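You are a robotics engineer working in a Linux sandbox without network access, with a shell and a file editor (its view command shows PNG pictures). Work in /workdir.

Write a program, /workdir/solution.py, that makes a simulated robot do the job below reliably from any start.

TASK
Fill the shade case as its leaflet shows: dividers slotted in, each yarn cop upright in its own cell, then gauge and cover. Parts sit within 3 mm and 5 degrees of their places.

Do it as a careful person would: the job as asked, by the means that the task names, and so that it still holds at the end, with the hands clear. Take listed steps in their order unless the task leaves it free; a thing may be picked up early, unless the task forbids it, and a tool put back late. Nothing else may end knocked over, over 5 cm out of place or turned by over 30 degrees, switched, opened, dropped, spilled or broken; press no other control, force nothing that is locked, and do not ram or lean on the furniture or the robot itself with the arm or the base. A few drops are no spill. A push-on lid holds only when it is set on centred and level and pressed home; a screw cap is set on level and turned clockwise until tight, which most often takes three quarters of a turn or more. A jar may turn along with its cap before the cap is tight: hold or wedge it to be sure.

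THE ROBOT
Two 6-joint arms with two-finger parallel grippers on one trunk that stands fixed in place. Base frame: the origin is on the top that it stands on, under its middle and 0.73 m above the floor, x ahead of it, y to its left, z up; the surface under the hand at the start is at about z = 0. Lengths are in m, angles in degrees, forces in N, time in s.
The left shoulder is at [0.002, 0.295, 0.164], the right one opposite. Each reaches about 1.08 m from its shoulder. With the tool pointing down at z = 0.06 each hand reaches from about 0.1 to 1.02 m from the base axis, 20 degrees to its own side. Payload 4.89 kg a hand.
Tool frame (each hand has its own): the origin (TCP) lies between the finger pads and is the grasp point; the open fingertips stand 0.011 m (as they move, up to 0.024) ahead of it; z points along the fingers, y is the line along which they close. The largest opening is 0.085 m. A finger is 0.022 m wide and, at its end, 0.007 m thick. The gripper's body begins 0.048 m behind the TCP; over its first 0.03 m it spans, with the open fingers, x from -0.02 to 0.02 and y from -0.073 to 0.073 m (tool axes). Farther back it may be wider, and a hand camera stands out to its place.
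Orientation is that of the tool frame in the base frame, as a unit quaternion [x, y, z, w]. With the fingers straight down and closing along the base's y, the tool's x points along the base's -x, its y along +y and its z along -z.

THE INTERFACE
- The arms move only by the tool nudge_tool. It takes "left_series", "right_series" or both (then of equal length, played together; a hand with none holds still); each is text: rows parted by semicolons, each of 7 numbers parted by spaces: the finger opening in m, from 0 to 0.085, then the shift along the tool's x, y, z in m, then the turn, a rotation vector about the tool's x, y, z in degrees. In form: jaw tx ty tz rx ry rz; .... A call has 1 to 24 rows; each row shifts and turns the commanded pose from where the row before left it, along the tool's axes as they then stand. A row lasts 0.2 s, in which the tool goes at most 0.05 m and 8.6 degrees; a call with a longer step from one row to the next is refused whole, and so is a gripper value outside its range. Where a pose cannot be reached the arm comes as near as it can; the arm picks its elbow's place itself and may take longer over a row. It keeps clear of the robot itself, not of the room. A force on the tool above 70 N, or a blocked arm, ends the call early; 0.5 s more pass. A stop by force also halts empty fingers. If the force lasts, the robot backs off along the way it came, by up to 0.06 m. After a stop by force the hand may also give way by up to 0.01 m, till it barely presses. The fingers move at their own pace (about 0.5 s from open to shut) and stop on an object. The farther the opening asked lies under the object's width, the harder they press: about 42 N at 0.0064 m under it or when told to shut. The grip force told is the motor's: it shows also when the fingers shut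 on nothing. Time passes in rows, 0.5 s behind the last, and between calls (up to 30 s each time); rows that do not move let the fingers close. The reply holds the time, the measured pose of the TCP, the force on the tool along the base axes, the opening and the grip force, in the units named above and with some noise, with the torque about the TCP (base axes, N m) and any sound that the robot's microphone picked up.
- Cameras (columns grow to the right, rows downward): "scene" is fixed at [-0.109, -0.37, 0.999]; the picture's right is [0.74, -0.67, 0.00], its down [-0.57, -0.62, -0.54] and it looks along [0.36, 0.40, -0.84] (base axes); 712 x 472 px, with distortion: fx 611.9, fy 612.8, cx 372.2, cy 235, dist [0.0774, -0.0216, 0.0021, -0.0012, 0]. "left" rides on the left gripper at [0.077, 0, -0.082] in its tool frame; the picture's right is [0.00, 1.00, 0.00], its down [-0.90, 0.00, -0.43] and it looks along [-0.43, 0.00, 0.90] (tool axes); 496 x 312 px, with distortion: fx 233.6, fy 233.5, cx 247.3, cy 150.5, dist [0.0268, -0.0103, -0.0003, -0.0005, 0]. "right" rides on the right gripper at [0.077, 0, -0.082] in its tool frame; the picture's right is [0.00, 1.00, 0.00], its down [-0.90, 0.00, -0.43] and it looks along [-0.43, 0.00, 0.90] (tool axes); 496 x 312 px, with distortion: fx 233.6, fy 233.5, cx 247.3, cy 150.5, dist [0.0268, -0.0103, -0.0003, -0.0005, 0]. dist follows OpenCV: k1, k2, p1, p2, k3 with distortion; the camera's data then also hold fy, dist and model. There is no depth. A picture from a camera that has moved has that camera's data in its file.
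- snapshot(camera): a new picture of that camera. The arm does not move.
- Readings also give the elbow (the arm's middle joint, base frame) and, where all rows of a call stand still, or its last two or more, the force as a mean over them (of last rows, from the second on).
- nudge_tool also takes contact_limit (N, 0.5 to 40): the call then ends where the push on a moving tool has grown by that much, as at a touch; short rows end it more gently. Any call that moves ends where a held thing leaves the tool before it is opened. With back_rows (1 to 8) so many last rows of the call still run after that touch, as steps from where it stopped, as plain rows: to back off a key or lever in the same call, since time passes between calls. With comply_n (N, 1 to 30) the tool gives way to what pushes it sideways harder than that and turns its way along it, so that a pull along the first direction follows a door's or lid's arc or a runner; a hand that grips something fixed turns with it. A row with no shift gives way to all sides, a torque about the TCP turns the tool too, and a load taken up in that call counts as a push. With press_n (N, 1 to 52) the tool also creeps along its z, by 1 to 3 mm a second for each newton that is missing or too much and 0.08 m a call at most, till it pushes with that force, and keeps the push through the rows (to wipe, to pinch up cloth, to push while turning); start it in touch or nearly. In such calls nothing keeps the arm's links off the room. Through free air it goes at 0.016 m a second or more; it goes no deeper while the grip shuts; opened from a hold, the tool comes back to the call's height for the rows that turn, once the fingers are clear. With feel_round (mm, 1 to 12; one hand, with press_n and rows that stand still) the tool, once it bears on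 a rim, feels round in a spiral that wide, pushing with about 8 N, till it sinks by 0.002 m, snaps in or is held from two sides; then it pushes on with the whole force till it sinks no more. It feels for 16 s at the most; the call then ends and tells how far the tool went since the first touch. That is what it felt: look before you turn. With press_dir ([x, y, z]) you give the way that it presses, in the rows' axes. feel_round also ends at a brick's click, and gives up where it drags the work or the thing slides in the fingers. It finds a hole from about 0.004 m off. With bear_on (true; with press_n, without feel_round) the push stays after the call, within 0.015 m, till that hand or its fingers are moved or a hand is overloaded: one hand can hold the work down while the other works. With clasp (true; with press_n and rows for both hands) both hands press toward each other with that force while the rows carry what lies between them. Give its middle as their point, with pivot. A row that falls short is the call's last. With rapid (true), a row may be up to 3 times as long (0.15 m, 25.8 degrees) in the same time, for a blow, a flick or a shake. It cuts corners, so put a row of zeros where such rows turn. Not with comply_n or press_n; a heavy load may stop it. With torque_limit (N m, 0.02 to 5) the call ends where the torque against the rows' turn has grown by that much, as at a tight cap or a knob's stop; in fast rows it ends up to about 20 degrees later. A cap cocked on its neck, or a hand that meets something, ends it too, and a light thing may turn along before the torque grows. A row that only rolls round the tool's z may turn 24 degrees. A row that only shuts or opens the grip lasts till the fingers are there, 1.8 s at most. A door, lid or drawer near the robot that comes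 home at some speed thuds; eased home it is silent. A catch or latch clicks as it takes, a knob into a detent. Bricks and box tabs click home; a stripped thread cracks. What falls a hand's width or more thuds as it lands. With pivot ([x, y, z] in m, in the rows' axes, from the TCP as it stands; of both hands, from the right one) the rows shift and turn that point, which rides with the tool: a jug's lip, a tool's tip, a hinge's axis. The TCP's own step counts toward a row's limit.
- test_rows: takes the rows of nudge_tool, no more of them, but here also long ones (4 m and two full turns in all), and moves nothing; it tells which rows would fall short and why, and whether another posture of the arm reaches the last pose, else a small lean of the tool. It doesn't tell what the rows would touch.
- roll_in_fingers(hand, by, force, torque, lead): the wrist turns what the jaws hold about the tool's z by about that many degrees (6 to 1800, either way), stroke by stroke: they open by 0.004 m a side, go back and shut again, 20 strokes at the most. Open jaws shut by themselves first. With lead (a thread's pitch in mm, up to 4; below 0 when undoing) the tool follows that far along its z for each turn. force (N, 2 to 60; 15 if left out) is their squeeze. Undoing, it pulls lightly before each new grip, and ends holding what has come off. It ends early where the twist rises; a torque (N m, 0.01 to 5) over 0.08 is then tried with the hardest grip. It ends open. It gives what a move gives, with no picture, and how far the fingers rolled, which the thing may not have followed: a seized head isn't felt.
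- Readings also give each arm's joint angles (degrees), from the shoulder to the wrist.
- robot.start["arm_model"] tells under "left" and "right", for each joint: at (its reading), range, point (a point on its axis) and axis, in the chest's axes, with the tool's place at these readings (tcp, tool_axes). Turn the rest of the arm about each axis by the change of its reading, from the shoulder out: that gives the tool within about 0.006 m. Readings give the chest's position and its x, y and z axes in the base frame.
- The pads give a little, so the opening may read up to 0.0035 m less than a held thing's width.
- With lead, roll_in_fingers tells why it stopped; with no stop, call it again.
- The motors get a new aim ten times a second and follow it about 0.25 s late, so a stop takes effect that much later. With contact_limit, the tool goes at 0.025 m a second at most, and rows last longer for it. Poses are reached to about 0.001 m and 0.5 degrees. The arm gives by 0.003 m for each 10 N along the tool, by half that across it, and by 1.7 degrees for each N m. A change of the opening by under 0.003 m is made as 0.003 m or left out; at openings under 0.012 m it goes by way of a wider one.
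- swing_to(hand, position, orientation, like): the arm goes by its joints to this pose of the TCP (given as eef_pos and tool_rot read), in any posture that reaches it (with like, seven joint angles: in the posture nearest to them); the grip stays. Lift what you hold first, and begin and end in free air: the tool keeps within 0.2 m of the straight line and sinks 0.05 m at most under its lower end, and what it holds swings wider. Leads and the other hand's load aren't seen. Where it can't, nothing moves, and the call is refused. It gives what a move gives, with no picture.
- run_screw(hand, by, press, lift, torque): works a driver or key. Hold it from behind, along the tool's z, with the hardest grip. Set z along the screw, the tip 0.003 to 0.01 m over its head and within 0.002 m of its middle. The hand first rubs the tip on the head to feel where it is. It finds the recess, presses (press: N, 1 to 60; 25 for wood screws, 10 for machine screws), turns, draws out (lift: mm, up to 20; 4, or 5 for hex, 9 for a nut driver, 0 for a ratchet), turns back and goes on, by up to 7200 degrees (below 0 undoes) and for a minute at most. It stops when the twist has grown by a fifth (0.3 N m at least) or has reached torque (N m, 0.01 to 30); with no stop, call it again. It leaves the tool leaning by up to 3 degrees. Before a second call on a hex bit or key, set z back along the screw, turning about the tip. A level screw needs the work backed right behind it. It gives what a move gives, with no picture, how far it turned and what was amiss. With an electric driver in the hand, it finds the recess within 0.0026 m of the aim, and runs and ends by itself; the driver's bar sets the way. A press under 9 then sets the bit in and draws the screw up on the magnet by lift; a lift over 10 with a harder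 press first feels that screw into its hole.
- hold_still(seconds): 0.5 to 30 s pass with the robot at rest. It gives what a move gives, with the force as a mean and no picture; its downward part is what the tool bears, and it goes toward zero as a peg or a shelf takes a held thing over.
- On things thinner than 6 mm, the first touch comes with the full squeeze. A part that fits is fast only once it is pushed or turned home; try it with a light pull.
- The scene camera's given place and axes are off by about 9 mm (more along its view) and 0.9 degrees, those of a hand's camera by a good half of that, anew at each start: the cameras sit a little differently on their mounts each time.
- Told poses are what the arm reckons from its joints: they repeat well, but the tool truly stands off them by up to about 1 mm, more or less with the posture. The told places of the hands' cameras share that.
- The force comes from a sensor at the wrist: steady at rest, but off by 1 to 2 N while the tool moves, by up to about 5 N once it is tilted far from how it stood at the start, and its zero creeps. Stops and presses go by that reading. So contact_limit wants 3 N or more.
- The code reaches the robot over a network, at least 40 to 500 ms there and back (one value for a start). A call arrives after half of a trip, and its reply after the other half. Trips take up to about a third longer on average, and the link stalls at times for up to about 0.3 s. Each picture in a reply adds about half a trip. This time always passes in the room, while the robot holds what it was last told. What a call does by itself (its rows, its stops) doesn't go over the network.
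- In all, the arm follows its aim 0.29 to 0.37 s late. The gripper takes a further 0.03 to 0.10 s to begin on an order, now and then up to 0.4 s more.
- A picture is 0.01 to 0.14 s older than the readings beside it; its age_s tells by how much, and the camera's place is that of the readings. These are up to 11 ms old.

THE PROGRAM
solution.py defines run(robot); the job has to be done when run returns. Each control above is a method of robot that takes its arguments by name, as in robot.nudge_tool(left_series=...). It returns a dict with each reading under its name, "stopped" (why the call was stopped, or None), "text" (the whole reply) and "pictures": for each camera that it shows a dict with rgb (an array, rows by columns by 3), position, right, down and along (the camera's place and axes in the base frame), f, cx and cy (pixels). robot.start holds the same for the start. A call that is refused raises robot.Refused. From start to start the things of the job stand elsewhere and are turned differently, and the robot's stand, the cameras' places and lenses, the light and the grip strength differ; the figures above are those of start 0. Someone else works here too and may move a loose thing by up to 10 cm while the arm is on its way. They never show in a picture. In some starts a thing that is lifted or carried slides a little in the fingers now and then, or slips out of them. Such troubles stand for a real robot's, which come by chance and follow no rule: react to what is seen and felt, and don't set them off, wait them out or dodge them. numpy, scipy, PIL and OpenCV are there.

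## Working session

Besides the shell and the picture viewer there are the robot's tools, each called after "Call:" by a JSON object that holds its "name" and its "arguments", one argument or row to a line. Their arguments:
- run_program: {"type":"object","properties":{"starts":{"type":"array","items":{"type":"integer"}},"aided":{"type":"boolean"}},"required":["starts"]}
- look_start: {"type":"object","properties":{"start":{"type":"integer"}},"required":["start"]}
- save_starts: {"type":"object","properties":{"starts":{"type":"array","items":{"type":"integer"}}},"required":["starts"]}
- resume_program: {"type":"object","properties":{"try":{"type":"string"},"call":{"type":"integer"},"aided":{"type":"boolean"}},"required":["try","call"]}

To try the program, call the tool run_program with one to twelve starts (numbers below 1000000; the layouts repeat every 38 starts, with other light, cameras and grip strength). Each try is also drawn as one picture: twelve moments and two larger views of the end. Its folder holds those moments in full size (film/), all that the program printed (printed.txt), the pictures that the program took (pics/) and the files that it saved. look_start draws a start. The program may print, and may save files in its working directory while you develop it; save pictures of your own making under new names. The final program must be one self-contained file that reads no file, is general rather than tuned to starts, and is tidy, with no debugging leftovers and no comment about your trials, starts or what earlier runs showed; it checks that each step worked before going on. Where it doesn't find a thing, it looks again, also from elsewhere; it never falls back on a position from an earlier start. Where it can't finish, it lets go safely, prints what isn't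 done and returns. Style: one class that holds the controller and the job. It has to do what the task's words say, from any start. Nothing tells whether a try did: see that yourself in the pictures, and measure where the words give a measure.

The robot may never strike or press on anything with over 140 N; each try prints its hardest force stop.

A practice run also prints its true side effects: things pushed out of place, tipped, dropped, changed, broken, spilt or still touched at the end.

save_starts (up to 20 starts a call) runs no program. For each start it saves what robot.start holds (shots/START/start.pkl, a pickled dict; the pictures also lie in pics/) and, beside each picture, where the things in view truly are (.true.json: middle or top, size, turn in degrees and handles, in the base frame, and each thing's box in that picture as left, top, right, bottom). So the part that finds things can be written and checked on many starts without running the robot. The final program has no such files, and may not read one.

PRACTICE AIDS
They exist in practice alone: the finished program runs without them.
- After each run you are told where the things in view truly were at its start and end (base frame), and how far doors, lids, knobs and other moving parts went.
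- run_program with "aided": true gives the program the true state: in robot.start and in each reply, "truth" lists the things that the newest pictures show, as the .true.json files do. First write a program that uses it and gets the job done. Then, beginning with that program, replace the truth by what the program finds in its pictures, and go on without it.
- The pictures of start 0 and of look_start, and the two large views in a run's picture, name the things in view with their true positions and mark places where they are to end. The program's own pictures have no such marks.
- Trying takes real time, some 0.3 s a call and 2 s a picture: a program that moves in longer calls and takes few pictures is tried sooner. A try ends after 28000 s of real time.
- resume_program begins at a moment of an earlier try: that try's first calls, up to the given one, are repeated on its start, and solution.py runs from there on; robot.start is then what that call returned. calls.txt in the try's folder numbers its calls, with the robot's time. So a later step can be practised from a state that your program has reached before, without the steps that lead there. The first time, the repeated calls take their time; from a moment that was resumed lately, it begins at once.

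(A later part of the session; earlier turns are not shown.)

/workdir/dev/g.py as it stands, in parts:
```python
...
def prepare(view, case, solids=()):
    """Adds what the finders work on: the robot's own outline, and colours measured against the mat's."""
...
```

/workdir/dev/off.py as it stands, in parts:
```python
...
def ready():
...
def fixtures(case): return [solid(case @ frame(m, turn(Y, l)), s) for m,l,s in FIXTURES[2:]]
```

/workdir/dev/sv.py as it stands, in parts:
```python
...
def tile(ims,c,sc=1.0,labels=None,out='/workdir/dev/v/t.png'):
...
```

```bash
cd /workdir && cat src/20_image.py src/30_case.py src/50_motion.py; cat dev/off.py dev/sv.py
```

```text
# ---------------------------------------------------------------- pictures

def project(view, points, pose=None):
    """The pixels at which points appear; far outside the picture for points behind the camera."""
    pose = view.pose if pose is None else pose
    local = (points - pose[:3, 3]) @ pose[:3, :3]
    depth = np.maximum(local[..., 2], 1e-4)
    x, y = local[..., 0] / depth, local[..., 1] / depth
    k1, k2, p1, p2 = view.dist[:4]
    r2 = np.minimum(x * x + y * y, 3.0)
    radial = 1 + k1 * r2 + k2 * r2 * r2
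    bent = np.stack([x * radial + 2 * p1 * x * y + p2 * (r2 + 2 * np.minimum(x * x, 3)),
                     y * radial + 2 * p2 * x * y + p1 * (r2 + 2 * np.minimum(y * y, 3))], -1)
    return np.clip(view.centre + view.focal * bent, -2000, 2000)


def sight_lines(view, pixels):
    matrix = np.array([[view.focal[0], 0, view.centre[0]], [0, view.focal[1], view.centre[1]], [0, 0, 1]])
    flat = cv2.undistortPoints(np.asarray(pixels, float).reshape(-1, 1, 2), matrix, view.dist)[:, 0]
    return unit(np.c_[flat, np.ones(len(flat))]) @ view.pose[:3, :3].T


def sample(image, pixels, mode=cv2.INTER_LINEAR):
    flat = pixels.reshape(-1, 2).astype(np.float32)
    padded = np.concatenate([flat, np.zeros((-len(flat) % 256 + 256, 2), np.float32)]).reshape(-1, 256, 2)
    values = cv2.remap(image, padded, None, mode, borderMode=cv2.BORDER_REPLICATE)
    return values.reshape((-1,) + image.shape[2:])[:len(flat)].reshape(pixels.shape[:-1] + image.shape[2:])


def robot_depth(view):
    """For each pixel, how far the camera sees before the robot itself is in the way."""
    height, width = view.rgb.shape[:2]
    lines = sight_lines(view, grid(np.arange(1.5, height, 4), np.arange(1.5, width, 4))[:, ::-1])
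    centres, radii = view.robot[:, :3] - view.pose[:3, 3], view.robot[:, 3] + 0.001
    apart = np.linalg.norm(centres, axis=1) > radii + 0.012
    along = lines @ centres[apart].T
    inside = radii[apart] ** 2 - dot(centres, centres)[apart] + along ** 2
    depth = np.where((inside > 0) & (along > 0), along - 0.7 * np.sqrt(np.abs(inside)), 9.0).min(1)
    return cv2.resize(depth.reshape(-1, len(range(1, width, 4))).astype(np.float32), (width, height),
                      interpolation=cv2.INTER_NEAREST)


def in_sight(view, points, solids=()):
    """Which points the picture shows, with neither the robot nor one of the solids before them."""
    pixels = project(view, points)
    back = view.pose[:3, 3] - points
    seen = ((pixels > 2) & (pixels < np.array(view.rgb.shape[1::-1]) - 3)).all(-1)
    seen &= sample(view.depth, pixels, cv2.INTER_NEAREST) > np.linalg.norm(back, axis=-1)
    if solids:
        steps = np.r_[np.arange(0.006, 0.05, 0.004), np.arange(0.05, 0.15, 0.01)][:, None, None]
        seen[seen] = distance_to(solids, points[seen] + steps * unit(back[seen])).min(0) > 0
    return seen


def tones(view, reference):
    """Lightness, red-green and yellow-blue of each pixel against a reference colour, as logarithms."""
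    red, green, blue = np.moveaxis(np.log(view.rgb / np.float32(reference) + np.float32(0.08)), -1, 0)
    return np.dstack([(red + green + blue) / 3 - 0.077, red - green, (red + green) / 2 - blue]).astype(np.float32)


def from_above(views, feature, height, area, cell):
    """The mean of a feature over the views, as a map of the level plane at that height."""
    xs, ys = np.arange(area[0], area[1], cell), np.arange(area[2], area[3], cell)
    points = grid(xs, ys, [height]).reshape(len(xs), len(ys), 3)
    total, count = 0.0, 0.0
    for view in views:
        seen = in_sight(view, points)
        total, count = total + seen * sample(feature(view), project(view, points)), count + seen
    return Record(values=(total / np.maximum(count, 1)).astype(np.float32), points=points, cell=cell)


def best_matches(plan, pattern, radius, yaws, count=1):
    """The best places, as (score, pose), for a pattern of weights that is given as a function of its own x and y."""
    steps = np.arange(-int(radius / plan.cell), int(radius / plan.cell) + 1) * plan.cell
    spots = grid(steps, steps, [0.0])
    best, best_yaw = np.full(plan.values.shape, -np.inf), np.zeros(plan.values.shape)
    for yaw in yaws:
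        weights = pattern(*np.abs(spots @ turn(Z, yaw)).T[:2]).reshape(len(steps), -1)
        weights = np.where(weights > 0, weights / weights[weights > 0].sum(), weights / max(-weights[weights < 0].sum(), 1))
        score = cv2.filter2D(plan.values, -1, weights.astype(np.float32), borderType=cv2.BORDER_CONSTANT)
        best_yaw, best = np.where(score > best, yaw, best_yaw), np.maximum(score, best)
    matches = []
    for _ in range(count):
        index = np.unravel_index(best.argmax(), best.shape)
        matches.append((best[index], frame(plan.points[index], turn(Z, best_yaw[index]))))
        along, across = np.moveaxis(np.abs(apply(inverse(matches[-1][1]), plan.points)), -1, 0)[:2]
        best[(along < radius) & (across < 0.015)] = -np.inf
    return matches


def find_steps(image, pixels, normals, reach):
    """Where the image falls most steeply along each normal: the offset in pixels, and by how much."""
    offsets = np.arange(-reach - 1.5, reach + 1.6, 0.5)
    spots = pixels[:, None] + offsets[:, None] * normals[:, None]
    along = (normals[:, ::-1] * [1, -1])[:, None]
    profile = sum(sample(image, spots + k * along, cv2.INTER_CUBIC) for k in (-1, 0, 1)) / 3
    fall, offsets = profile[:, :-2] - profile[:, 2:], offsets[1:-1]
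    peak = (fall[:, 1:-1] >= fall[:, :-2]) & (fall[:, 1:-1] >= fall[:, 2:])
    best = np.argmax(peak * fall[:, 1:-1] * np.exp(-0.5 * (offsets[1:-1] / reach) ** 2), 1)
    rows = np.arange(len(fall))
    before, top, after = fall[rows, best], fall[rows, best + 1], fall[rows, best + 2]
    shift = 0.25 * (before - after) / np.minimum(before - 2 * top + after, -1e-9)
    return offsets[best + 1] + np.clip(shift, -0.5, 0.5), top * peak[rows, best]


def best_shift(edges, slack):
    """The shift in the picture, up to slack pixels, that puts the most edge points on an edge."""
    steps = np.arange(-slack, slack + 0.1, 1.0 if slack < 9 else 2.0)
    shifts = grid(steps, steps)
    score = -0.05 * dot(shifts, shifts) / max(slack, 1) ** 2 * sum(len(edge[2]) for edge in edges)
    for image, least, pixels, normals in edges:
        fall = sample(image, pixels + shifts[:, None] - 1.5 * normals) - sample(image, pixels + shifts[:, None] + 1.5 * normals)
        score = score + np.tanh(fall / (4 * least)).sum(1)
    return shifts[score.argmax()]


def fit_edges(views, edges, place, spread, rounds):
    """Moves a model until its edges lie on those in the pictures.

    place(values, view) gives the poses of the model and of the camera; edges(view, pose) gives, for each kind of
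    edge, an image that falls across it, the least fall that counts, its points on the model and their normals in
    the picture. spread tells how far each value is expected from zero. Each round gives how many pixels the model
    as a whole, and then each point, may be off. Returns the values and the share of the edge points that were met.
    """
    values = np.zeros(len(spread) + 1)
    spread = np.r_[spread, 0.5]
    for slack, reach in rounds:
        found, tried = [], 0
        for view in views:
            pose, camera = place(values, view)
            moved = Record(**{**vars(view), "pose": camera})
            kinds = [(image, least, project(moved, apply(pose, points)), normals, points)
                     for image, least, points, normals in edges(moved, pose) if len(points)]
            shift = best_shift([kind[:4] for kind in kinds], slack) if slack else 0.0
            for image, least, pixels, normals, points in kinds:
                pixels = pixels + shift
                offsets, falls = find_steps(image, pixels, normals, reach)
                good = falls > least
                found.append((view, points[good], (pixels + offsets[:, None] * normals)[good], normals[good]))
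                tried += len(points)
        if sum(len(points) for _, points, _, _ in found) < 8:
            return values[:-1], 0.0

        def misses(trial):
            poses = {id(view): place(trial, view) for view in views}
            return np.concatenate([dot(pixels - project(view, apply(poses[id(view)][0], points), poses[id(view)][1]), normals)
                                   - trial[-1] for view, points, pixels, normals in found])

        for scale in max(0.35, reach / 5) + np.array([slack / 2, slack / 6, 0, 0]):
            miss = misses(values)
            slopes = np.stack([(misses(values + step) - miss) / 0.01 for step in np.diag(0.01 * spread)], 1)
            weights = 1 / (scale ** 2 + miss ** 2) / 4
            values = values - spread * np.linalg.solve(slopes.T * weights @ slopes + np.eye(len(values)),
                                                       slopes.T @ (weights * miss) + values / spread)
    return values[:-1], (np.abs(misses(values)) < 1.0).sum() / tried


def edge_normals(view, pose, points, tangents, outward):
    """Normals in the picture for edge points of a model, pointing to the side of outward."""
    pixels, ahead, aside = (project(view, apply(pose, points + 1e-4 * step)) for step in (0, tangents, outward))
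    normals = unit((ahead - pixels)[:, ::-1] * [1, -1])
    return normals * np.sign(dot(aside - pixels, normals))[:, None]


def along_lines(lines):
    """Points, tangents and one more direction for lines given as (from, to, count, direction)."""
    rows = [(np.add(a, share * np.subtract(b, a)), unit(np.subtract(b, a)), direction)
            for a, b, count, direction in lines for share in (np.arange(count) + 0.5) / count]
    return [np.array(column, float) for column in zip(*rows)]


# ---------------------------------------------------------------- the case

def case_model():
    """Edges of the empty case with the way to their darker side: its outline, its inner rim, its grooves and slot."""
    back, front, side, inner_x, inner_y, groove = 0.0815, -0.0976, 0.1066, 0.073, 0.098, 0.0023
    high, low = RIM - 0.0013, RIM - 0.026
    outer = [((back, -0.1, high), (back, 0.1, high), 30, -X), ((front, -0.1, high), (front, 0.1, high), 30, X)]
    inner, upright, slot = [], [], []
    for s in (1, -1):
        outer.append(((-0.09, s * side, high), (0.075, s * side, high), 25, -s * Y))
        inner += [((s * inner_x, c - 0.019, RIM), (s * inner_x, c + 0.019, RIM), 6, -s * X) for c in COLUMNS]
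        inner += [((c - 0.019, s * inner_y, RIM), (c + 0.019, s * inner_y, RIM), 6, -s * Y) for c in ROWS]
        for t in (1, -1):
            upright += [((s * inner_x, c + t * groove, RIM - 0.003), (s * inner_x, c + t * groove, low), 4, -t * Y)
                        for c in (-0.05, 0, 0.05)]
            upright += [((c + t * groove, s * inner_y, RIM - 0.003), (c + t * groove, s * inner_y, low), 4, -t * X)
                        for c in (-0.025, 0.025)]
        slot += [((GAUGE_SLOT + s * 0.003, -0.032, RIM), (GAUGE_SLOT + s * 0.003, 0.032, RIM), 12, -s * X),
                 ((GAUGE_SLOT - 0.001, s * 0.0357, RIM), (GAUGE_SLOT + 0.001, s * 0.0357, RIM), 2, -s * Y)]
    return [along_lines(lines) for lines in (outer, inner, upright, slot)]


CASE_EDGES = case_model()


def case_edges(view, pose, solids=(), groups=(0, 1, 2, 3)):
    """The edges of the case that stand out in this view."""
    found = []
    for group in groups:
        points, tangents, dark = CASE_EDGES[group]
        back = apply(inverse(pose), view.pose[None, :3, 3]) - points
        facing = -np.sign(points) * (1 - np.abs(dark)) * [1, 1, 0] if group == 2 else dark
        seen = (dot(back, facing) > (0.4, 0.1, 0.3, -9)[group] * back[:, 2]) & in_sight(view, apply(pose, points), solids)
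        found.append((points[seen], edge_normals(view, pose, points[seen], tangents[seen], dark[seen])))
    return [(view.light, 0.008, *map(np.concatenate, zip(*found)))]


def find_case(view):
    """The rough pose of the case, as the darkest and reddest rectangle of its size, or None."""
    def pattern(x, y):
        beyond = np.maximum(x - 0.089, y - 0.106)
        return 1.0 * ((beyond < 0) & (beyond > -0.025)) - 1.0 * ((beyond > 0) & (beyond < 0.025))

    plan = from_above([view], lambda v: np.clip(2 * v.tones[..., 1] - v.tones[..., 0], 0, 0.8), RIM, (0.05, 0.7, -0.4, 0.45), 0.003)
    score, pose = best_matches(plan, pattern, 0.18, np.arange(-15, 16, 2.5))[0]
    if score < 0.3:
        return None
    rough = pose @ frame((0.008, 0, -RIM))
    values, met = fit_edges([view], case_edges, lambda v, _: (rough @ level_shift(v), view.pose), [0.01, 0.01, 0.005, 0.05],
                            ((8, 3), (3, 2), (0, 2)))
    return rough @ level_shift(values * [1, 1, 0, 1]) if met > 0.4 else None


def level_shift(values):
    """The pose made of a shift (m) and a turn about z (rad)."""
    return frame(values[:3], turn(Z, np.degrees(values[3])))


def fit_case_and_mount(views, case):
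    """The case's pose and the camera's true place on its hand, from several views of one camera."""
    def place(values, view):
        return case @ level_shift(values), view.told @ nudged(values[4:10])

    spread = [0.01, 0.01, 0.001, 0.02] + [0.005] * 3 + [0.01] * 3
    values, met = fit_edges(views, case_edges, place, spread, ((22, 5), (10, 4), (4, 3), (0, 2), (0, 2), (0, 1.5)))
    return case @ level_shift(values), nudged(values[4:]), met


def prepare(view, case, solids=()):
    """Adds what the finders work on: the robot's own outline, and colours measured against the mat's."""
    view.depth = robot_depth(view)
    colours = view.rgb[view.depth > 1][::7]
    if case is not None:
        mat = apply(case, grid(np.arange(-0.18, 0.23, 0.01), np.arange(-0.42, 0.5, 0.01), [MAT + 0.002]))
        mat = mat[in_sight(view, mat, solids)]
        colours = sample(view.rgb, project(view, mat)) if len(mat) > 40 else colours
    brighter = colours[colours.sum(1) >= np.percentile(colours.sum(1), 30)]
    view.reference = np.maximum(np.median(brighter, 0), 20)
    view.tones = tones(view, view.reference)
    view.light = np.float32(0.4 * (view.rgb @ [0.3, 0.59, 0.11] / view.reference.mean()) ** 2.2)


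class ShadeCaseJob:
    """Drives the two arms, keeps track of the things on the bench and fills the case."""

    def __init__(self, robot):
        self.robot = robot
        self.state = robot.start
        self.random = np.random.default_rng(0)
        self.aim = {hand: self.measured(hand) for hand in HANDS}
        self.jaw = {hand: OPEN for hand in HANDS}
        self.held = {hand: None for hand in HANDS}
        self.mount = {hand: np.eye(4) for hand in HANDS}
        self.case = None
        self.things = []
        self.stands = []

    # ------------------------------------------------------------ moving

    def measured(self, hand):
        return frame(self.state[hand + "_eef_pos"], Rotation.from_quat(self.state[hand + "_tool_rot"]).as_matrix())

    def joints(self, hand):
        return np.radians(np.delete(self.state[hand + "_joint angles"], 2))

    def opening(self, hand):
        return self.state[hand + "_width"]

    def send(self, hand, poses, rest=0, **options):
        """Plays poses as rows; tells whether all of them ran."""
        poses = np.concatenate([poses, np.repeat(poses[-1:], rest, 0)])
        for part in np.array_split(poses, -(-len(poses) // 24)):
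            steps = np.hstack(difference(np.concatenate([self.aim[hand][None], part[:-1]]), part))
            rows = "; ".join(" ".join(f"{value:.6f}" for value in (self.jaw[hand], *step)) for step in steps)
            self.state = self.robot.nudge_tool(**{hand + "_series": rows}, **options)
            shift, rotation = difference(part[-1], self.measured(hand))
            strayed = np.linalg.norm(shift) > 0.006 or np.linalg.norm(rotation) > 3
            self.aim[hand] = self.measured(hand) if strayed or self.state["stopped"] else part[-1]
            if strayed or self.state["stopped"]:
                return False
        return True

    def straight(self, hand, goal, step=0.03, **options):
        shift, rotation = difference(self.aim[hand], goal)
        count = int(max(np.linalg.norm(shift) / step, np.linalg.norm(rotation) / 7)) + 1
        return self.send(hand, between(self.aim[hand], goal, np.arange(1, count + 1) / count), **options)

    def travel(self, hand, goal):
        """Takes the tool to a pose by a way that is clear of everything; tells whether it got there."""
        way = self.route(hand, joints_for(hand, goal))
        if way is None:
            return False
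        poses = arm_shape(hand, way)[0]
        shift, rotation = difference(poses[:-1], poses[1:])
        rows = np.r_[0, np.cumsum(np.maximum(np.linalg.norm(shift, axis=1) / 0.045, np.linalg.norm(rotation, axis=1) / 8))]
        marks = np.linspace(0, rows[-1], int(rows[-1]) + 2)[1:]
        poses = arm_shape(hand, np.stack([np.interp(marks, rows, angles) for angles in way.T], 1))[0]
        return self.send(hand, poses, rest=1)

    def route(self, hand, goal):
        """Closely spaced joint angles from here to the goal, or None."""
        if np.isnan(goal).any():
            return None
        ends = np.stack([self.joints(hand), goal])
        poses = arm_shape(hand, ends)[0]
        raised = [joints_for(hand, frame(height * Z) @ poses) for height in (0.03, 0.07, 0.12, 0.2)]
        detours = [[]] + [[pair[side]] for pair in raised[:2] for side in (0, 1)] + [list(pair) for pair in raised]
        for _ in range(60):
            via = (ends.mean(0) + PARKED[hand]) / 2 + self.random.normal(0, 0.4, 6)
            first, last = self.random.integers(len(raised), size=2)
            legs = [raised[first][0], np.clip(via, JOINT_LOW, JOINT_HIGH), raised[last][1]]
            detours.append([leg for leg in legs if not np.isnan(leg).any()])
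        room = self.clearance(hand, ends)
        for detour in detours:
            corners = np.array([ends[0], *detour, ends[1]])
            if np.isnan(corners).any():
                continue
            way = np.concatenate([np.linspace(a, b, int(np.abs((b - a) * [3, 3, 3, 1, 1, 1]).max() / 0.07) + 2)
                                  for a, b in zip(corners, corners[1:])])
            gone = np.r_[0, np.cumsum(np.linalg.norm(np.diff(arm_shape(hand, way)[0][:, :3, 3], axis=0), axis=1))]
            needed = np.minimum(np.minimum(room[0] + 0.15 * gone, room[1] + 0.15 * (gone[-1] - gone)), 0.02) - 0.004
            if (self.clearance(hand, way) > needed).all():
                return way
        return None

    def body(self, hand):
        """The spheres that fill an arm and its hand as they stand."""
        tool, links = arm_shape(hand, self.joints(hand))
        return np.concatenate([links, carried(tool, hand_spheres(self.opening(hand)))])

    def clearance(self, hand, joints, opening=None, load=None, ignore=()):
        """How far the arm, its hand and its load stay from everything else, for rows of joint angles."""
        tool, links = arm_shape(hand, joints)
        gripper = carried(tool, hand_spheres(self.opening(hand) if opening is None else opening))
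        if load is None and self.held[hand]:
            load, ignore = self.held[hand], (*ignore, self.held[hand])
        if load:
            gripper = np.concatenate([gripper, carried(tool @ load.grip, hull(load.kind))], 1)
        moving = np.concatenate([links[:, 8:], gripper], 1)
        own = gap_between(np.concatenate([links[:, -11:], gripper], 1), links[:, :16]) - 0.02
        other = gap_between(moving, self.body(HANDS[hand == "right"])) - 0.012
        room = (distance_to(self.solids(ignore), moving[..., :3]) - moving[..., 3]).min(1)
        return np.min([own, other, gap_between(moving, POST), room], 0)

    def solids(self, ignore=()):
        """Everything on and round the bench that the arms have to keep clear of."""
        if self.case is None:
            return [solid(frame((0.5, 0, 0)), (2, 2, 0.24)), solid(frame((0.5, -1.02, 0)), (2, 1, 2)),
                    solid(frame((1.24, 0, 0)), (1, 2, 2)), solid(frame((0.68, 0, 0)), (0.2, 0.6, 0.46))]
        shapes = [solid(self.case @ frame(middle, turn(Y, lean)), size) for middle, lean, size in FIXTURES]
        loose = [thing for thing in self.things if thing.pose is not None and not any(thing is other for other in ignore)]
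        return shapes + self.stands + [solid(thing.pose, SIZE[thing.kind], thing.kind == "cop") for thing in loose]

    def park(self, hand):
        return self.travel(hand, arm_shape(hand, PARKED[hand])[0])

    # ------------------------------------------------------------ looking

    def snap(self, hand):
        """A picture from a hand's camera, with all that is needed to measure in it."""
        picture = self.robot.snapshot(camera=hand)["pictures"][hand]
        axes = Rotation.from_matrix(np.transpose([picture[name] for name in ("right", "down", "along")])).as_matrix()
        view = Record(hand=hand, rgb=np.asarray(picture["rgb"]), told=frame(picture["position"], axes),
                      focal=np.array([picture["f"], picture.get("fy", picture["f"])]),
                      centre=np.array([picture["cx"], picture["cy"]]), dist=np.array(picture.get("dist", [0.0] * 5)),
                      tool=self.measured(hand), robot=np.concatenate([POST] + [self.body(side) for side in HANDS]))
        view.pose = view.told @ self.mount[hand]
        return view

    def look(self, hand, target, offset, spread=25):
        """A picture of target, taken from as near to target + offset as the arm can put its camera."""
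        distance, wanted = np.linalg.norm(offset), -unit(np.asarray(offset, float))
        sights = unit(wanted + np.r_[np.zeros((1, 3)), self.random.normal(0, np.radians(spread) / 2, (40, 3))])
        sights, rolls = np.repeat(sights, 18, 0), np.tile(np.arange(0, 360, 20), len(sights))
        flat = unit(np.cross(sights, turn(Z, rolls) @ X))
        axes = np.stack([np.cross(flat, sights), flat, sights], -1) @ turn(Y, 20)
        poses = frame(target - distance * sights - axes @ CAMERA_AT, axes)
        joints = joints_for(hand, poses)
        cost = 4 * np.arccos(np.clip(sights @ wanted, -1, 1)) + 0.5 * np.arccos(-axes[:, 2, 2]) \
            + 0.5 * np.abs(joints - self.joints(hand)).max(1)
        order = [index for index in np.argsort(cost) if np.isfinite(cost[index])][:250]
        if not order:
            return None
        lines = target - np.linspace(0.1, 0.8, 8)[:, None] * distance * sights[order][:, None]
        lines = np.concatenate([lines, np.full(lines.shape[:2] + (1,), 0.02)], -1)
        seen = np.minimum(gap_between(lines, arm_shape(hand, joints[order])[1][:, :28]),
                          gap_between(lines, self.body(HANDS[hand == "right"]))) > 0
        for index in np.array(order)[seen & (self.clearance(hand, joints[order]) > 0.015)][:3]:
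            if self.travel(hand, poses[index]):
                return self.snap(hand)
        return None
import sys,glob,pickle,time,os; sys.path.insert(0,'/workdir/dev')
src=''.join(open(f).read() for f in sorted(glob.glob('/workdir/src/*.py')))
open('/workdir/dev/g.py','w').write(src)
from g import *
from sv import tile
np.set_printoptions(suppress=True,precision=2,linewidth=200)
def surveys():
    for f in sorted(glob.glob('/workdir/runs/01[12]_start*/survey.pkl'),key=lambda f:int(f.split('start')[1].split('/')[0])):
        d=pickle.load(open(f,'rb')); d['views']=[Record(**v) for v in d['views']]; d['n']=int(f.split('start')[1].split('/')[0]); yield d
def prep(v):
    v.depth=robot_depth(v); v.light=((cv2.cvtColor(v.rgb,cv2.COLOR_RGB2GRAY)/np.float32(255))**2.2).astype('f4')
    ref=np.median(v.rgb[v.depth>1],0); v.light/=np.float32((ref.mean()/255)**2.2*2.5); v.tones=tones(v,ref)
def yaw(T): return np.degrees(np.arctan2(T[1,0],T[0,0]))
COL='red pink orange yellow green teal blue purple white grey brown black'.split()
def tpose(t):
    if 'cop' not in t['name']: return frame(t['centre'],turn(Z,t['yaw']))
    if t['centre'][2]<0.03: return frame(t['centre'],turn(Z,t['yaw']-90)@turn(Y,90))
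    return frame(t['centre'])
def ready():
    if os.path.exists('/tmp/ready.pkl'): return pickle.load(open('/tmp/ready.pkl','rb'))
    out=[]
    for d in surveys():
        for v in d['views']: v.told=frame(v.tool[:3,3]+v.tool[:3,:3]@CAMERA_AT,v.told[:3,:3]); v.pose=v.told
        for h in HANDS:
            V=[v for v in d['views'] if v.hand==h and v.tag=='case']
            for v in V: prep(v)
            c,m,met=fit_case_and_mount(V,frame(d['C']))
            for v in d['views']:
                if v.hand==h: v.pose=v.told@m
        for v in d['views']:
            for k in('tones','light','depth'): v.__dict__.pop(k,None)
        d['case']=frame(d['C']); d['T']={t['name'].split()[0]:t for t in d['truth'] if 'cop' in t['name']}
        out.append(d)
    pickle.dump(out,open('/tmp/ready.pkl','wb')); return out
def fixtures(case): return [solid(case @ frame(m, turn(Y, l)), s) for m,l,s in FIXTURES[2:]]
import sys,pickle,cv2,numpy as np
def tile(ims,c,sc=1.0,labels=None,out='/workdir/dev/v/t.png'):
    ims=[cv2.resize(np.ascontiguousarray(i),None,fx=sc,fy=sc,interpolation=cv2.INTER_AREA if sc<1 else cv2.INTER_CUBIC) for i in ims]
    ims=[np.dstack([i]*3) if i.ndim==2 else i for i in ims]
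    if labels:
        for i,l in zip(ims,labels): cv2.putText(i,str(l),(4,14),0,0.45,(255,0,0),1)
    H=max(i.shape[0] for i in ims);W=max(i.shape[1] for i in ims)
    ims=[np.pad(i,((0,H-i.shape[0]),(0,W-i.shape[1]),(0,0))) for i in ims]
    while len(ims)%c: ims.append(np.zeros_like(ims[0]))
    cv2.imwrite(out,np.vstack([np.hstack(ims[i:i+c]) for i in range(0,len(ims),c)])[...,::-1])
if __name__=='__main__':
    d=pickle.load(open(sys.argv[1],'rb'))
    tile([v['rgb'][::-1,::-1] for v in d['views']],4,1.0,[f"{i} {v['tag']}" for i,v in enumerate(d['views'])])
```

```bash
cd /workdir && python dev/sv.py runs/012_start2/survey.pkl && ls runs shots/0 shots/0/pics; cat shots/0/pics/*scene*.true.json | head -c 1500; tail -60 solution.py
```

```text
runs:
002_start1
004_start0
005_start0
006_start0
007_start0
008_start0
009_start0
010_start1
011_start0
011_start13
011_start14
011_start5
012_start12
012_start19
012_start2
012_start20
012_start21
012_start23
012_start28
012_start29
012_start32
012_start35
012_start36
012_start6

shots/0:
pics
start.pkl

shots/0/pics:
000_left.json
000_left.png
000_left.true.json
000_right.json
000_right.png
000_right.true.json
000_scene.json
000_scene.png
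000_scene.true.json
{"time_s": 0.0, "things": [{"name": "long divider", "centre": [0.225, 0.37, 0.026], "size": [0.201, 0.004, 0.03], "yaw": -90.0, "tilt": 0, "foot_top_z": [0.011, 0.041], "box": [209, 137, 273, 205]}, {"name": "long divider", "centre": [0.275, 0.37, 0.026], "size": [0.201, 0.004, 0.03], "yaw": -90.0, "tilt": 0, "foot_top_z": [0.011, 0.041], "box": [229, 124, 293, 191]}, {"name": "short divider", "centre": [0.42, -0.07, 0.026], "size": [0.151, 0.004, 0.03], "yaw": 0.0, "tilt": 0, "foot_top_z": [0.011, 0.041], "box": [440, 225, 500, 282]}, {"name": "short divider", "centre": [0.42, -0.11, 0.026], "size": [0.151, 0.004, 0.03], "yaw": 0.0, "tilt": 0, "foot_top_z": [0.011, 0.041], "box": [457, 239, 516, 297]}, {"name": "short divider", "centre": [0.42, -0.15, 0.026], "size": [0.151, 0.004, 0.03], "yaw": 0.0, "tilt": 0, "foot_top_z": [0.011, 0.041], "box": [473, 252, 534, 312]}, {"name": "red yarn cop", "centre": [0.402, -0.405, 0.018], "size": [0.036, 0.036, 0.069], "yaw": -1.0, "tilt": 90, "foot_top_z": [-0.007, 0.043], "box": [594, 373, 630, 405]}, {"name": "pink yarn cop", "centre": [0.202, -0.013, 0.044], "size": [0.036, 0.036, 0.069], "yaw": 88.0, "tilt": 0, "foot_top_z": [0.009, 0.078], "box": [350, 286, 371, 306]}, {"name": "orange yarn cop", "centre": [0.491, -0.263, 0.044], "size": [0.036, 0.036, 0.069], "yaw": -149.0, "tilt": 0, "foot_top_z": [0.009, 0.078], "box": [568, 281, 598, 313]}, {"name": "yellow yarn cop", "centre": [0.434, -0.221, 0.044], "size": [0.036, 0.036, 0                      centre=np.array([picture["cx"], picture["cy"]]), dist=np.array(picture.get("dist", [0.0] * 5)),
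                      tool=self.measured(hand), robot=np.concatenate([POST] + [self.body(side) for side in HANDS]))
        view.pose = view.told @ self.mount[hand]
        return view

    def look(self, hand, target, offset, spread=25):
        """A picture of target, taken from as near to target + offset as the arm can put its camera."""
        distance, wanted = np.linalg.norm(offset), -unit(np.asarray(offset, float))
        sights = unit(wanted + np.r_[np.zeros((1, 3)), self.random.normal(0, np.radians(spread) / 2, (40, 3))])
        sights, rolls = np.repeat(sights, 18, 0), np.tile(np.arange(0, 360, 20), len(sights))
        flat = unit(np.cross(sights, turn(Z, rolls) @ X))
        axes = np.stack([np.cross(flat, sights), flat, sights], -1) @ turn(Y, 20)
        poses = frame(target - distance * sights - axes @ CAMERA_AT, axes)
        joints = joints_for(hand, poses)
        cost = 4 * np.arccos(np.clip(sights @ wanted, -1, 1)) + 0.5 * np.arccos(-axes[:, 2, 2]) \
            + 0.5 * np.abs(joints - self.joints(hand)).max(1)
        order = [index for index in np.argsort(cost) if np.isfinite(cost[index])][:250]
        if not order:
            return None
        lines = target - np.linspace(0.1, 0.8, 8)[:, None] * distance * sights[order][:, None]
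        lines = np.concatenate([lines, np.full(lines.shape[:2] + (1,), 0.02)], -1)
        seen = np.minimum(gap_between(lines, arm_shape(hand, joints[order])[1][:, :28]),
                          gap_between(lines, self.body(HANDS[hand == "right"]))) > 0
        for index in np.array(order)[seen & (self.clearance(hand, joints[order]) > 0.015)][:3]:
            if self.travel(hand, poses[index]):
                return self.snap(hand)
        return None

import pickle,time
def run(robot):
    j=ShadeCaseJob(robot); out=[]; T={}; t0=time.time()
    def note(r):
        for t in r.get('truth',[]) if isinstance(r.get('truth'),list) else r['truth']['things']: T[(t['name'],tuple(t['centre']))]=t
    snap=robot.snapshot
    class W:
        def __getattr__(s,k): return getattr(robot,k)
        def snapshot(s,**k):
            r=snap(**k); note(r); return r
    j.robot=W(); note(robot.start)
    def look(tag,h,t,o):
        v=j.look(h,np.array(t,float),np.array(o,float))
        if v is None: print(tag,'none')
        if v: v.tag=tag; out.append(vars(v))
    j.park('left')
    look('find','right',(0.35,0.0,0.03),(-0.05,-0.05,0.45))
    sd=[t for t in T.values() if 'short' in t['name']]
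    C=np.array([sd[0]['centre'][0]-0.0644,max(t['centre'][1] for t in sd)+0.16,0]); j.case=frame(C)
    j.stands=[solid(frame((0.35,0,0)),(0.6,1.2,0.17)),solid(frame(C+[0.12,0.37,0]),(0.3,0.3,0.24))]
    for o in ((0,0,.2),(.1,.1,.2),(-.1,.12,.2),(-.08,-.14,.18),(.1,-.12,.2)): look('case','right',C+[0,0,.04],o)
    look('cop','right',C+(0.12,-0.3,0),(-0.05,0.05,0.36))
    look('cop','right',(0.2,-0.38,0),(0.18,0.06,0.3))
    look('cop','right',(0.15,-0.18,0),(0.14,0.05,0.33))
    look('cop','right',(0.17,0.05,0),(0.1,0,0.33))
    look('cop','right',C+(0.16,0,0),(-0.1,0,0.33))
    j.park('right')
    look('kit','left',C+(-0.07,0.29,0.04),(0.1,0.05,0.26))
    look('kit','left',C+(-0.07,0.29,0.04),(0.06,-0.12,0.24))
    look('kit','left',C+(0.12,0.37,0.08),(-0.03,0.02,0.3))
    for o in ((0,0,.2),(.1,.1,.2),(-.1,.12,.2),(-.08,-.14,.18),(.1,-.12,.2)): look('case','left',C+[0,0,.04],o)
    pickle.dump(dict(views=out,truth=list(T.values()),C=C),open('survey.pkl','wb'))
```

View /workdir/dev/v/t.png

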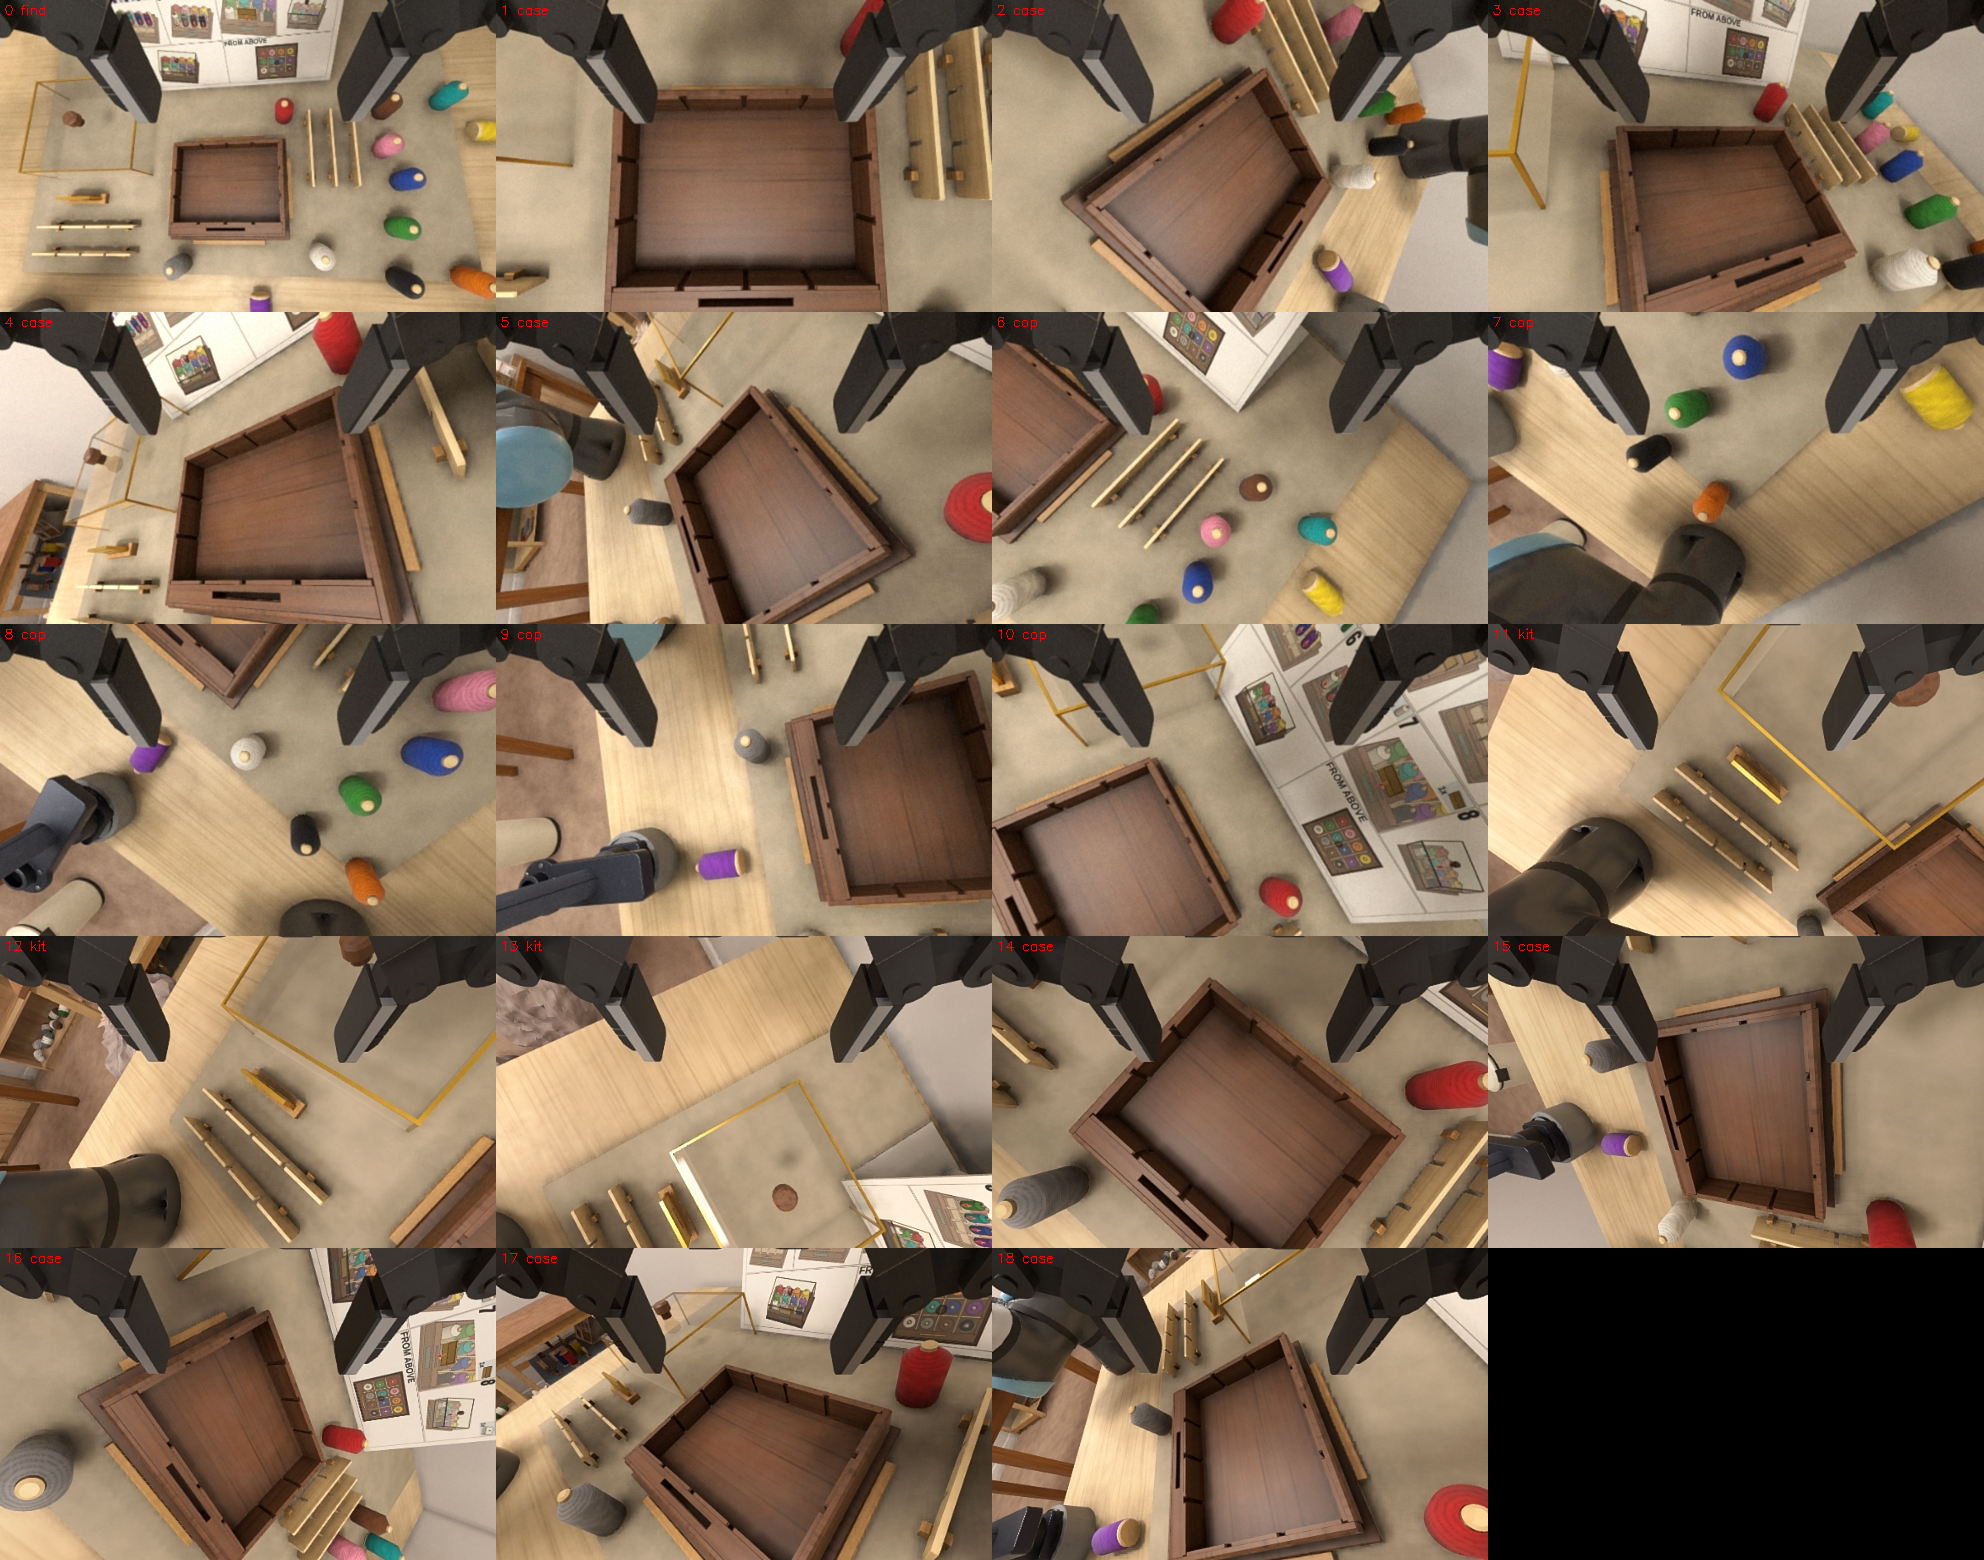

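View /workdir/start0/pics/000_scene.png

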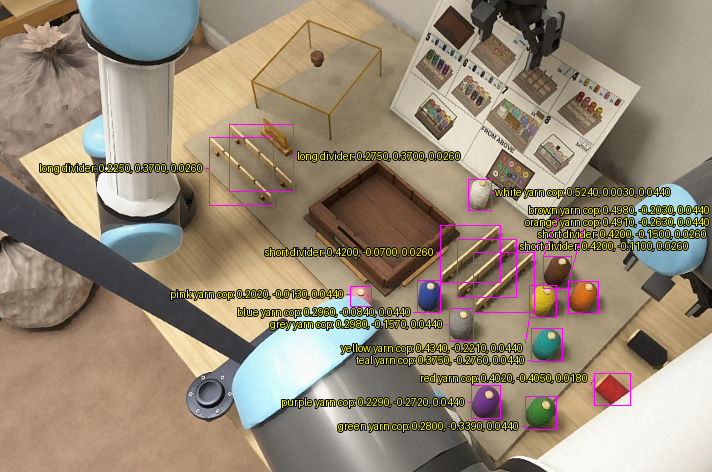

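```bash
cd /workdir && cat dev/t_col.py && cat > dev/t_ev.py <<'E'
from off import *
D=ready()
P={'red':(-0.76,0.96,0.41),'pink':(-0.11,0.38,-0.08),'orange':(-0.48,0.49,1.0),'yellow':(-0.37,0.06,1.16),'green':(-0.71,-0.63,0.23),'teal':(-0.53,-1.06,-0.65),'blue':(-0.83,-0.3,-0.87),'purple':(-0.5,0.45,-0.64),'white':(0.16,-0.04,-0.11),'grey':(-0.29,-0.05,-0.14),'brown':(-0.79,0.28,0.3),'black':(-1.06,-0.02,-0.13)}
ims=[]
for k,i in ((1,8),(3,6),(5,8),(8,6),(10,8)):
    d=D[k]; v=[v for v in d['views']][i]; prepare(v,d['case'],fixtures(d['case']))
    t=cv2.GaussianBlur(v.tones,(0,0),0.7)
    ims+=[v.rgb[::-1,::-1]]+[np.uint8(np.clip(128+t[::-1,::-1,c]*s,0,255)) for c,s in ((0,110),(1,600),(2,600))]
tile(ims,4)
E
cd dev && python t_ev.py
```

```text
from off import *
S={};ims=[]
for d in ready():
    sol=fixtures(d['case']); refs=[]
    for v in d['views']:
        prepare(v,d['case'],sol); refs.append((v.hand,np.log(v.reference[0]/v.reference[1]),np.log(v.reference[:2].mean()/v.reference[2]),v.reference.mean()))
        alls={c:solid(tpose(t),SIZE['cop'],True) for c,t in d['T'].items()}
        for c,t in d['T'].items():
            T=tpose(t); L=np.concatenate([turn(Z,np.arange(0,360,20))@(r*X+z*Z) for r,z in((.0181,-.02),(.0181,-.005),(.0181,.008),(.013,.022))])
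            P=apply(T,L); n=unit((L*[1,1,0]+(L[:,2:]>.02)*Z*.015)@T[:3,:3].T); ok=(dot(n,unit(v.pose[:3,3]-P))>.4)&in_sight(v,P,sol+[s for k,s in alls.items() if k!=c])
            if ok.sum()>8 and np.linalg.norm(T[:3,3]-v.pose[:3,3])<.5:
                S.setdefault(c,[]).append(np.median(sample(v.tones,project(v,P[ok])),0))
                tip=apply(T,np.array([[0,0,.034]]))
                if dot(T[:3,2],unit(v.pose[:3,3]-tip[0]))>.6 and in_sight(v,tip)[0]: S.setdefault('tip',[]).append(sample(v.tones,project(v,tip))[0])
        for name,P in (('table',grid([.07,.1],np.arange(-.15,.3,.03),[0])),('table2',apply(d['case'],grid(np.arange(-.1,.3,.03),[-.55],[0]))),('mat',apply(d['case'],grid(np.arange(-.17,.2,.03),np.arange(-.4,.2,.03),[.011]))),('rim',apply(d['case'],grid([-.093],np.arange(-.09,.09,.03),[RIM+.001]))),('floor',apply(d['case'],grid([-.03,.03],[-.05,.05],[RIM+.001])))):
            ok=in_sight(v,P,sol+list(alls.values())); S.setdefault(name,[]).extend(sample(v.tones,project(v,P[ok]))) if ok.any() else 0
    if d['n'] in(0,13,14,21): print(d['n'],[(h[0],round(a,2),round(b,2),int(c)) for h,a,b,c in refs].__repr__().replace('np.float64',''))
for c,L in S.items(): L=np.array(L); print(f'{c:7s}',len(L),*[np.percentile(L[:,k],[3,25,50,75,97]) for k in range(3)])
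```

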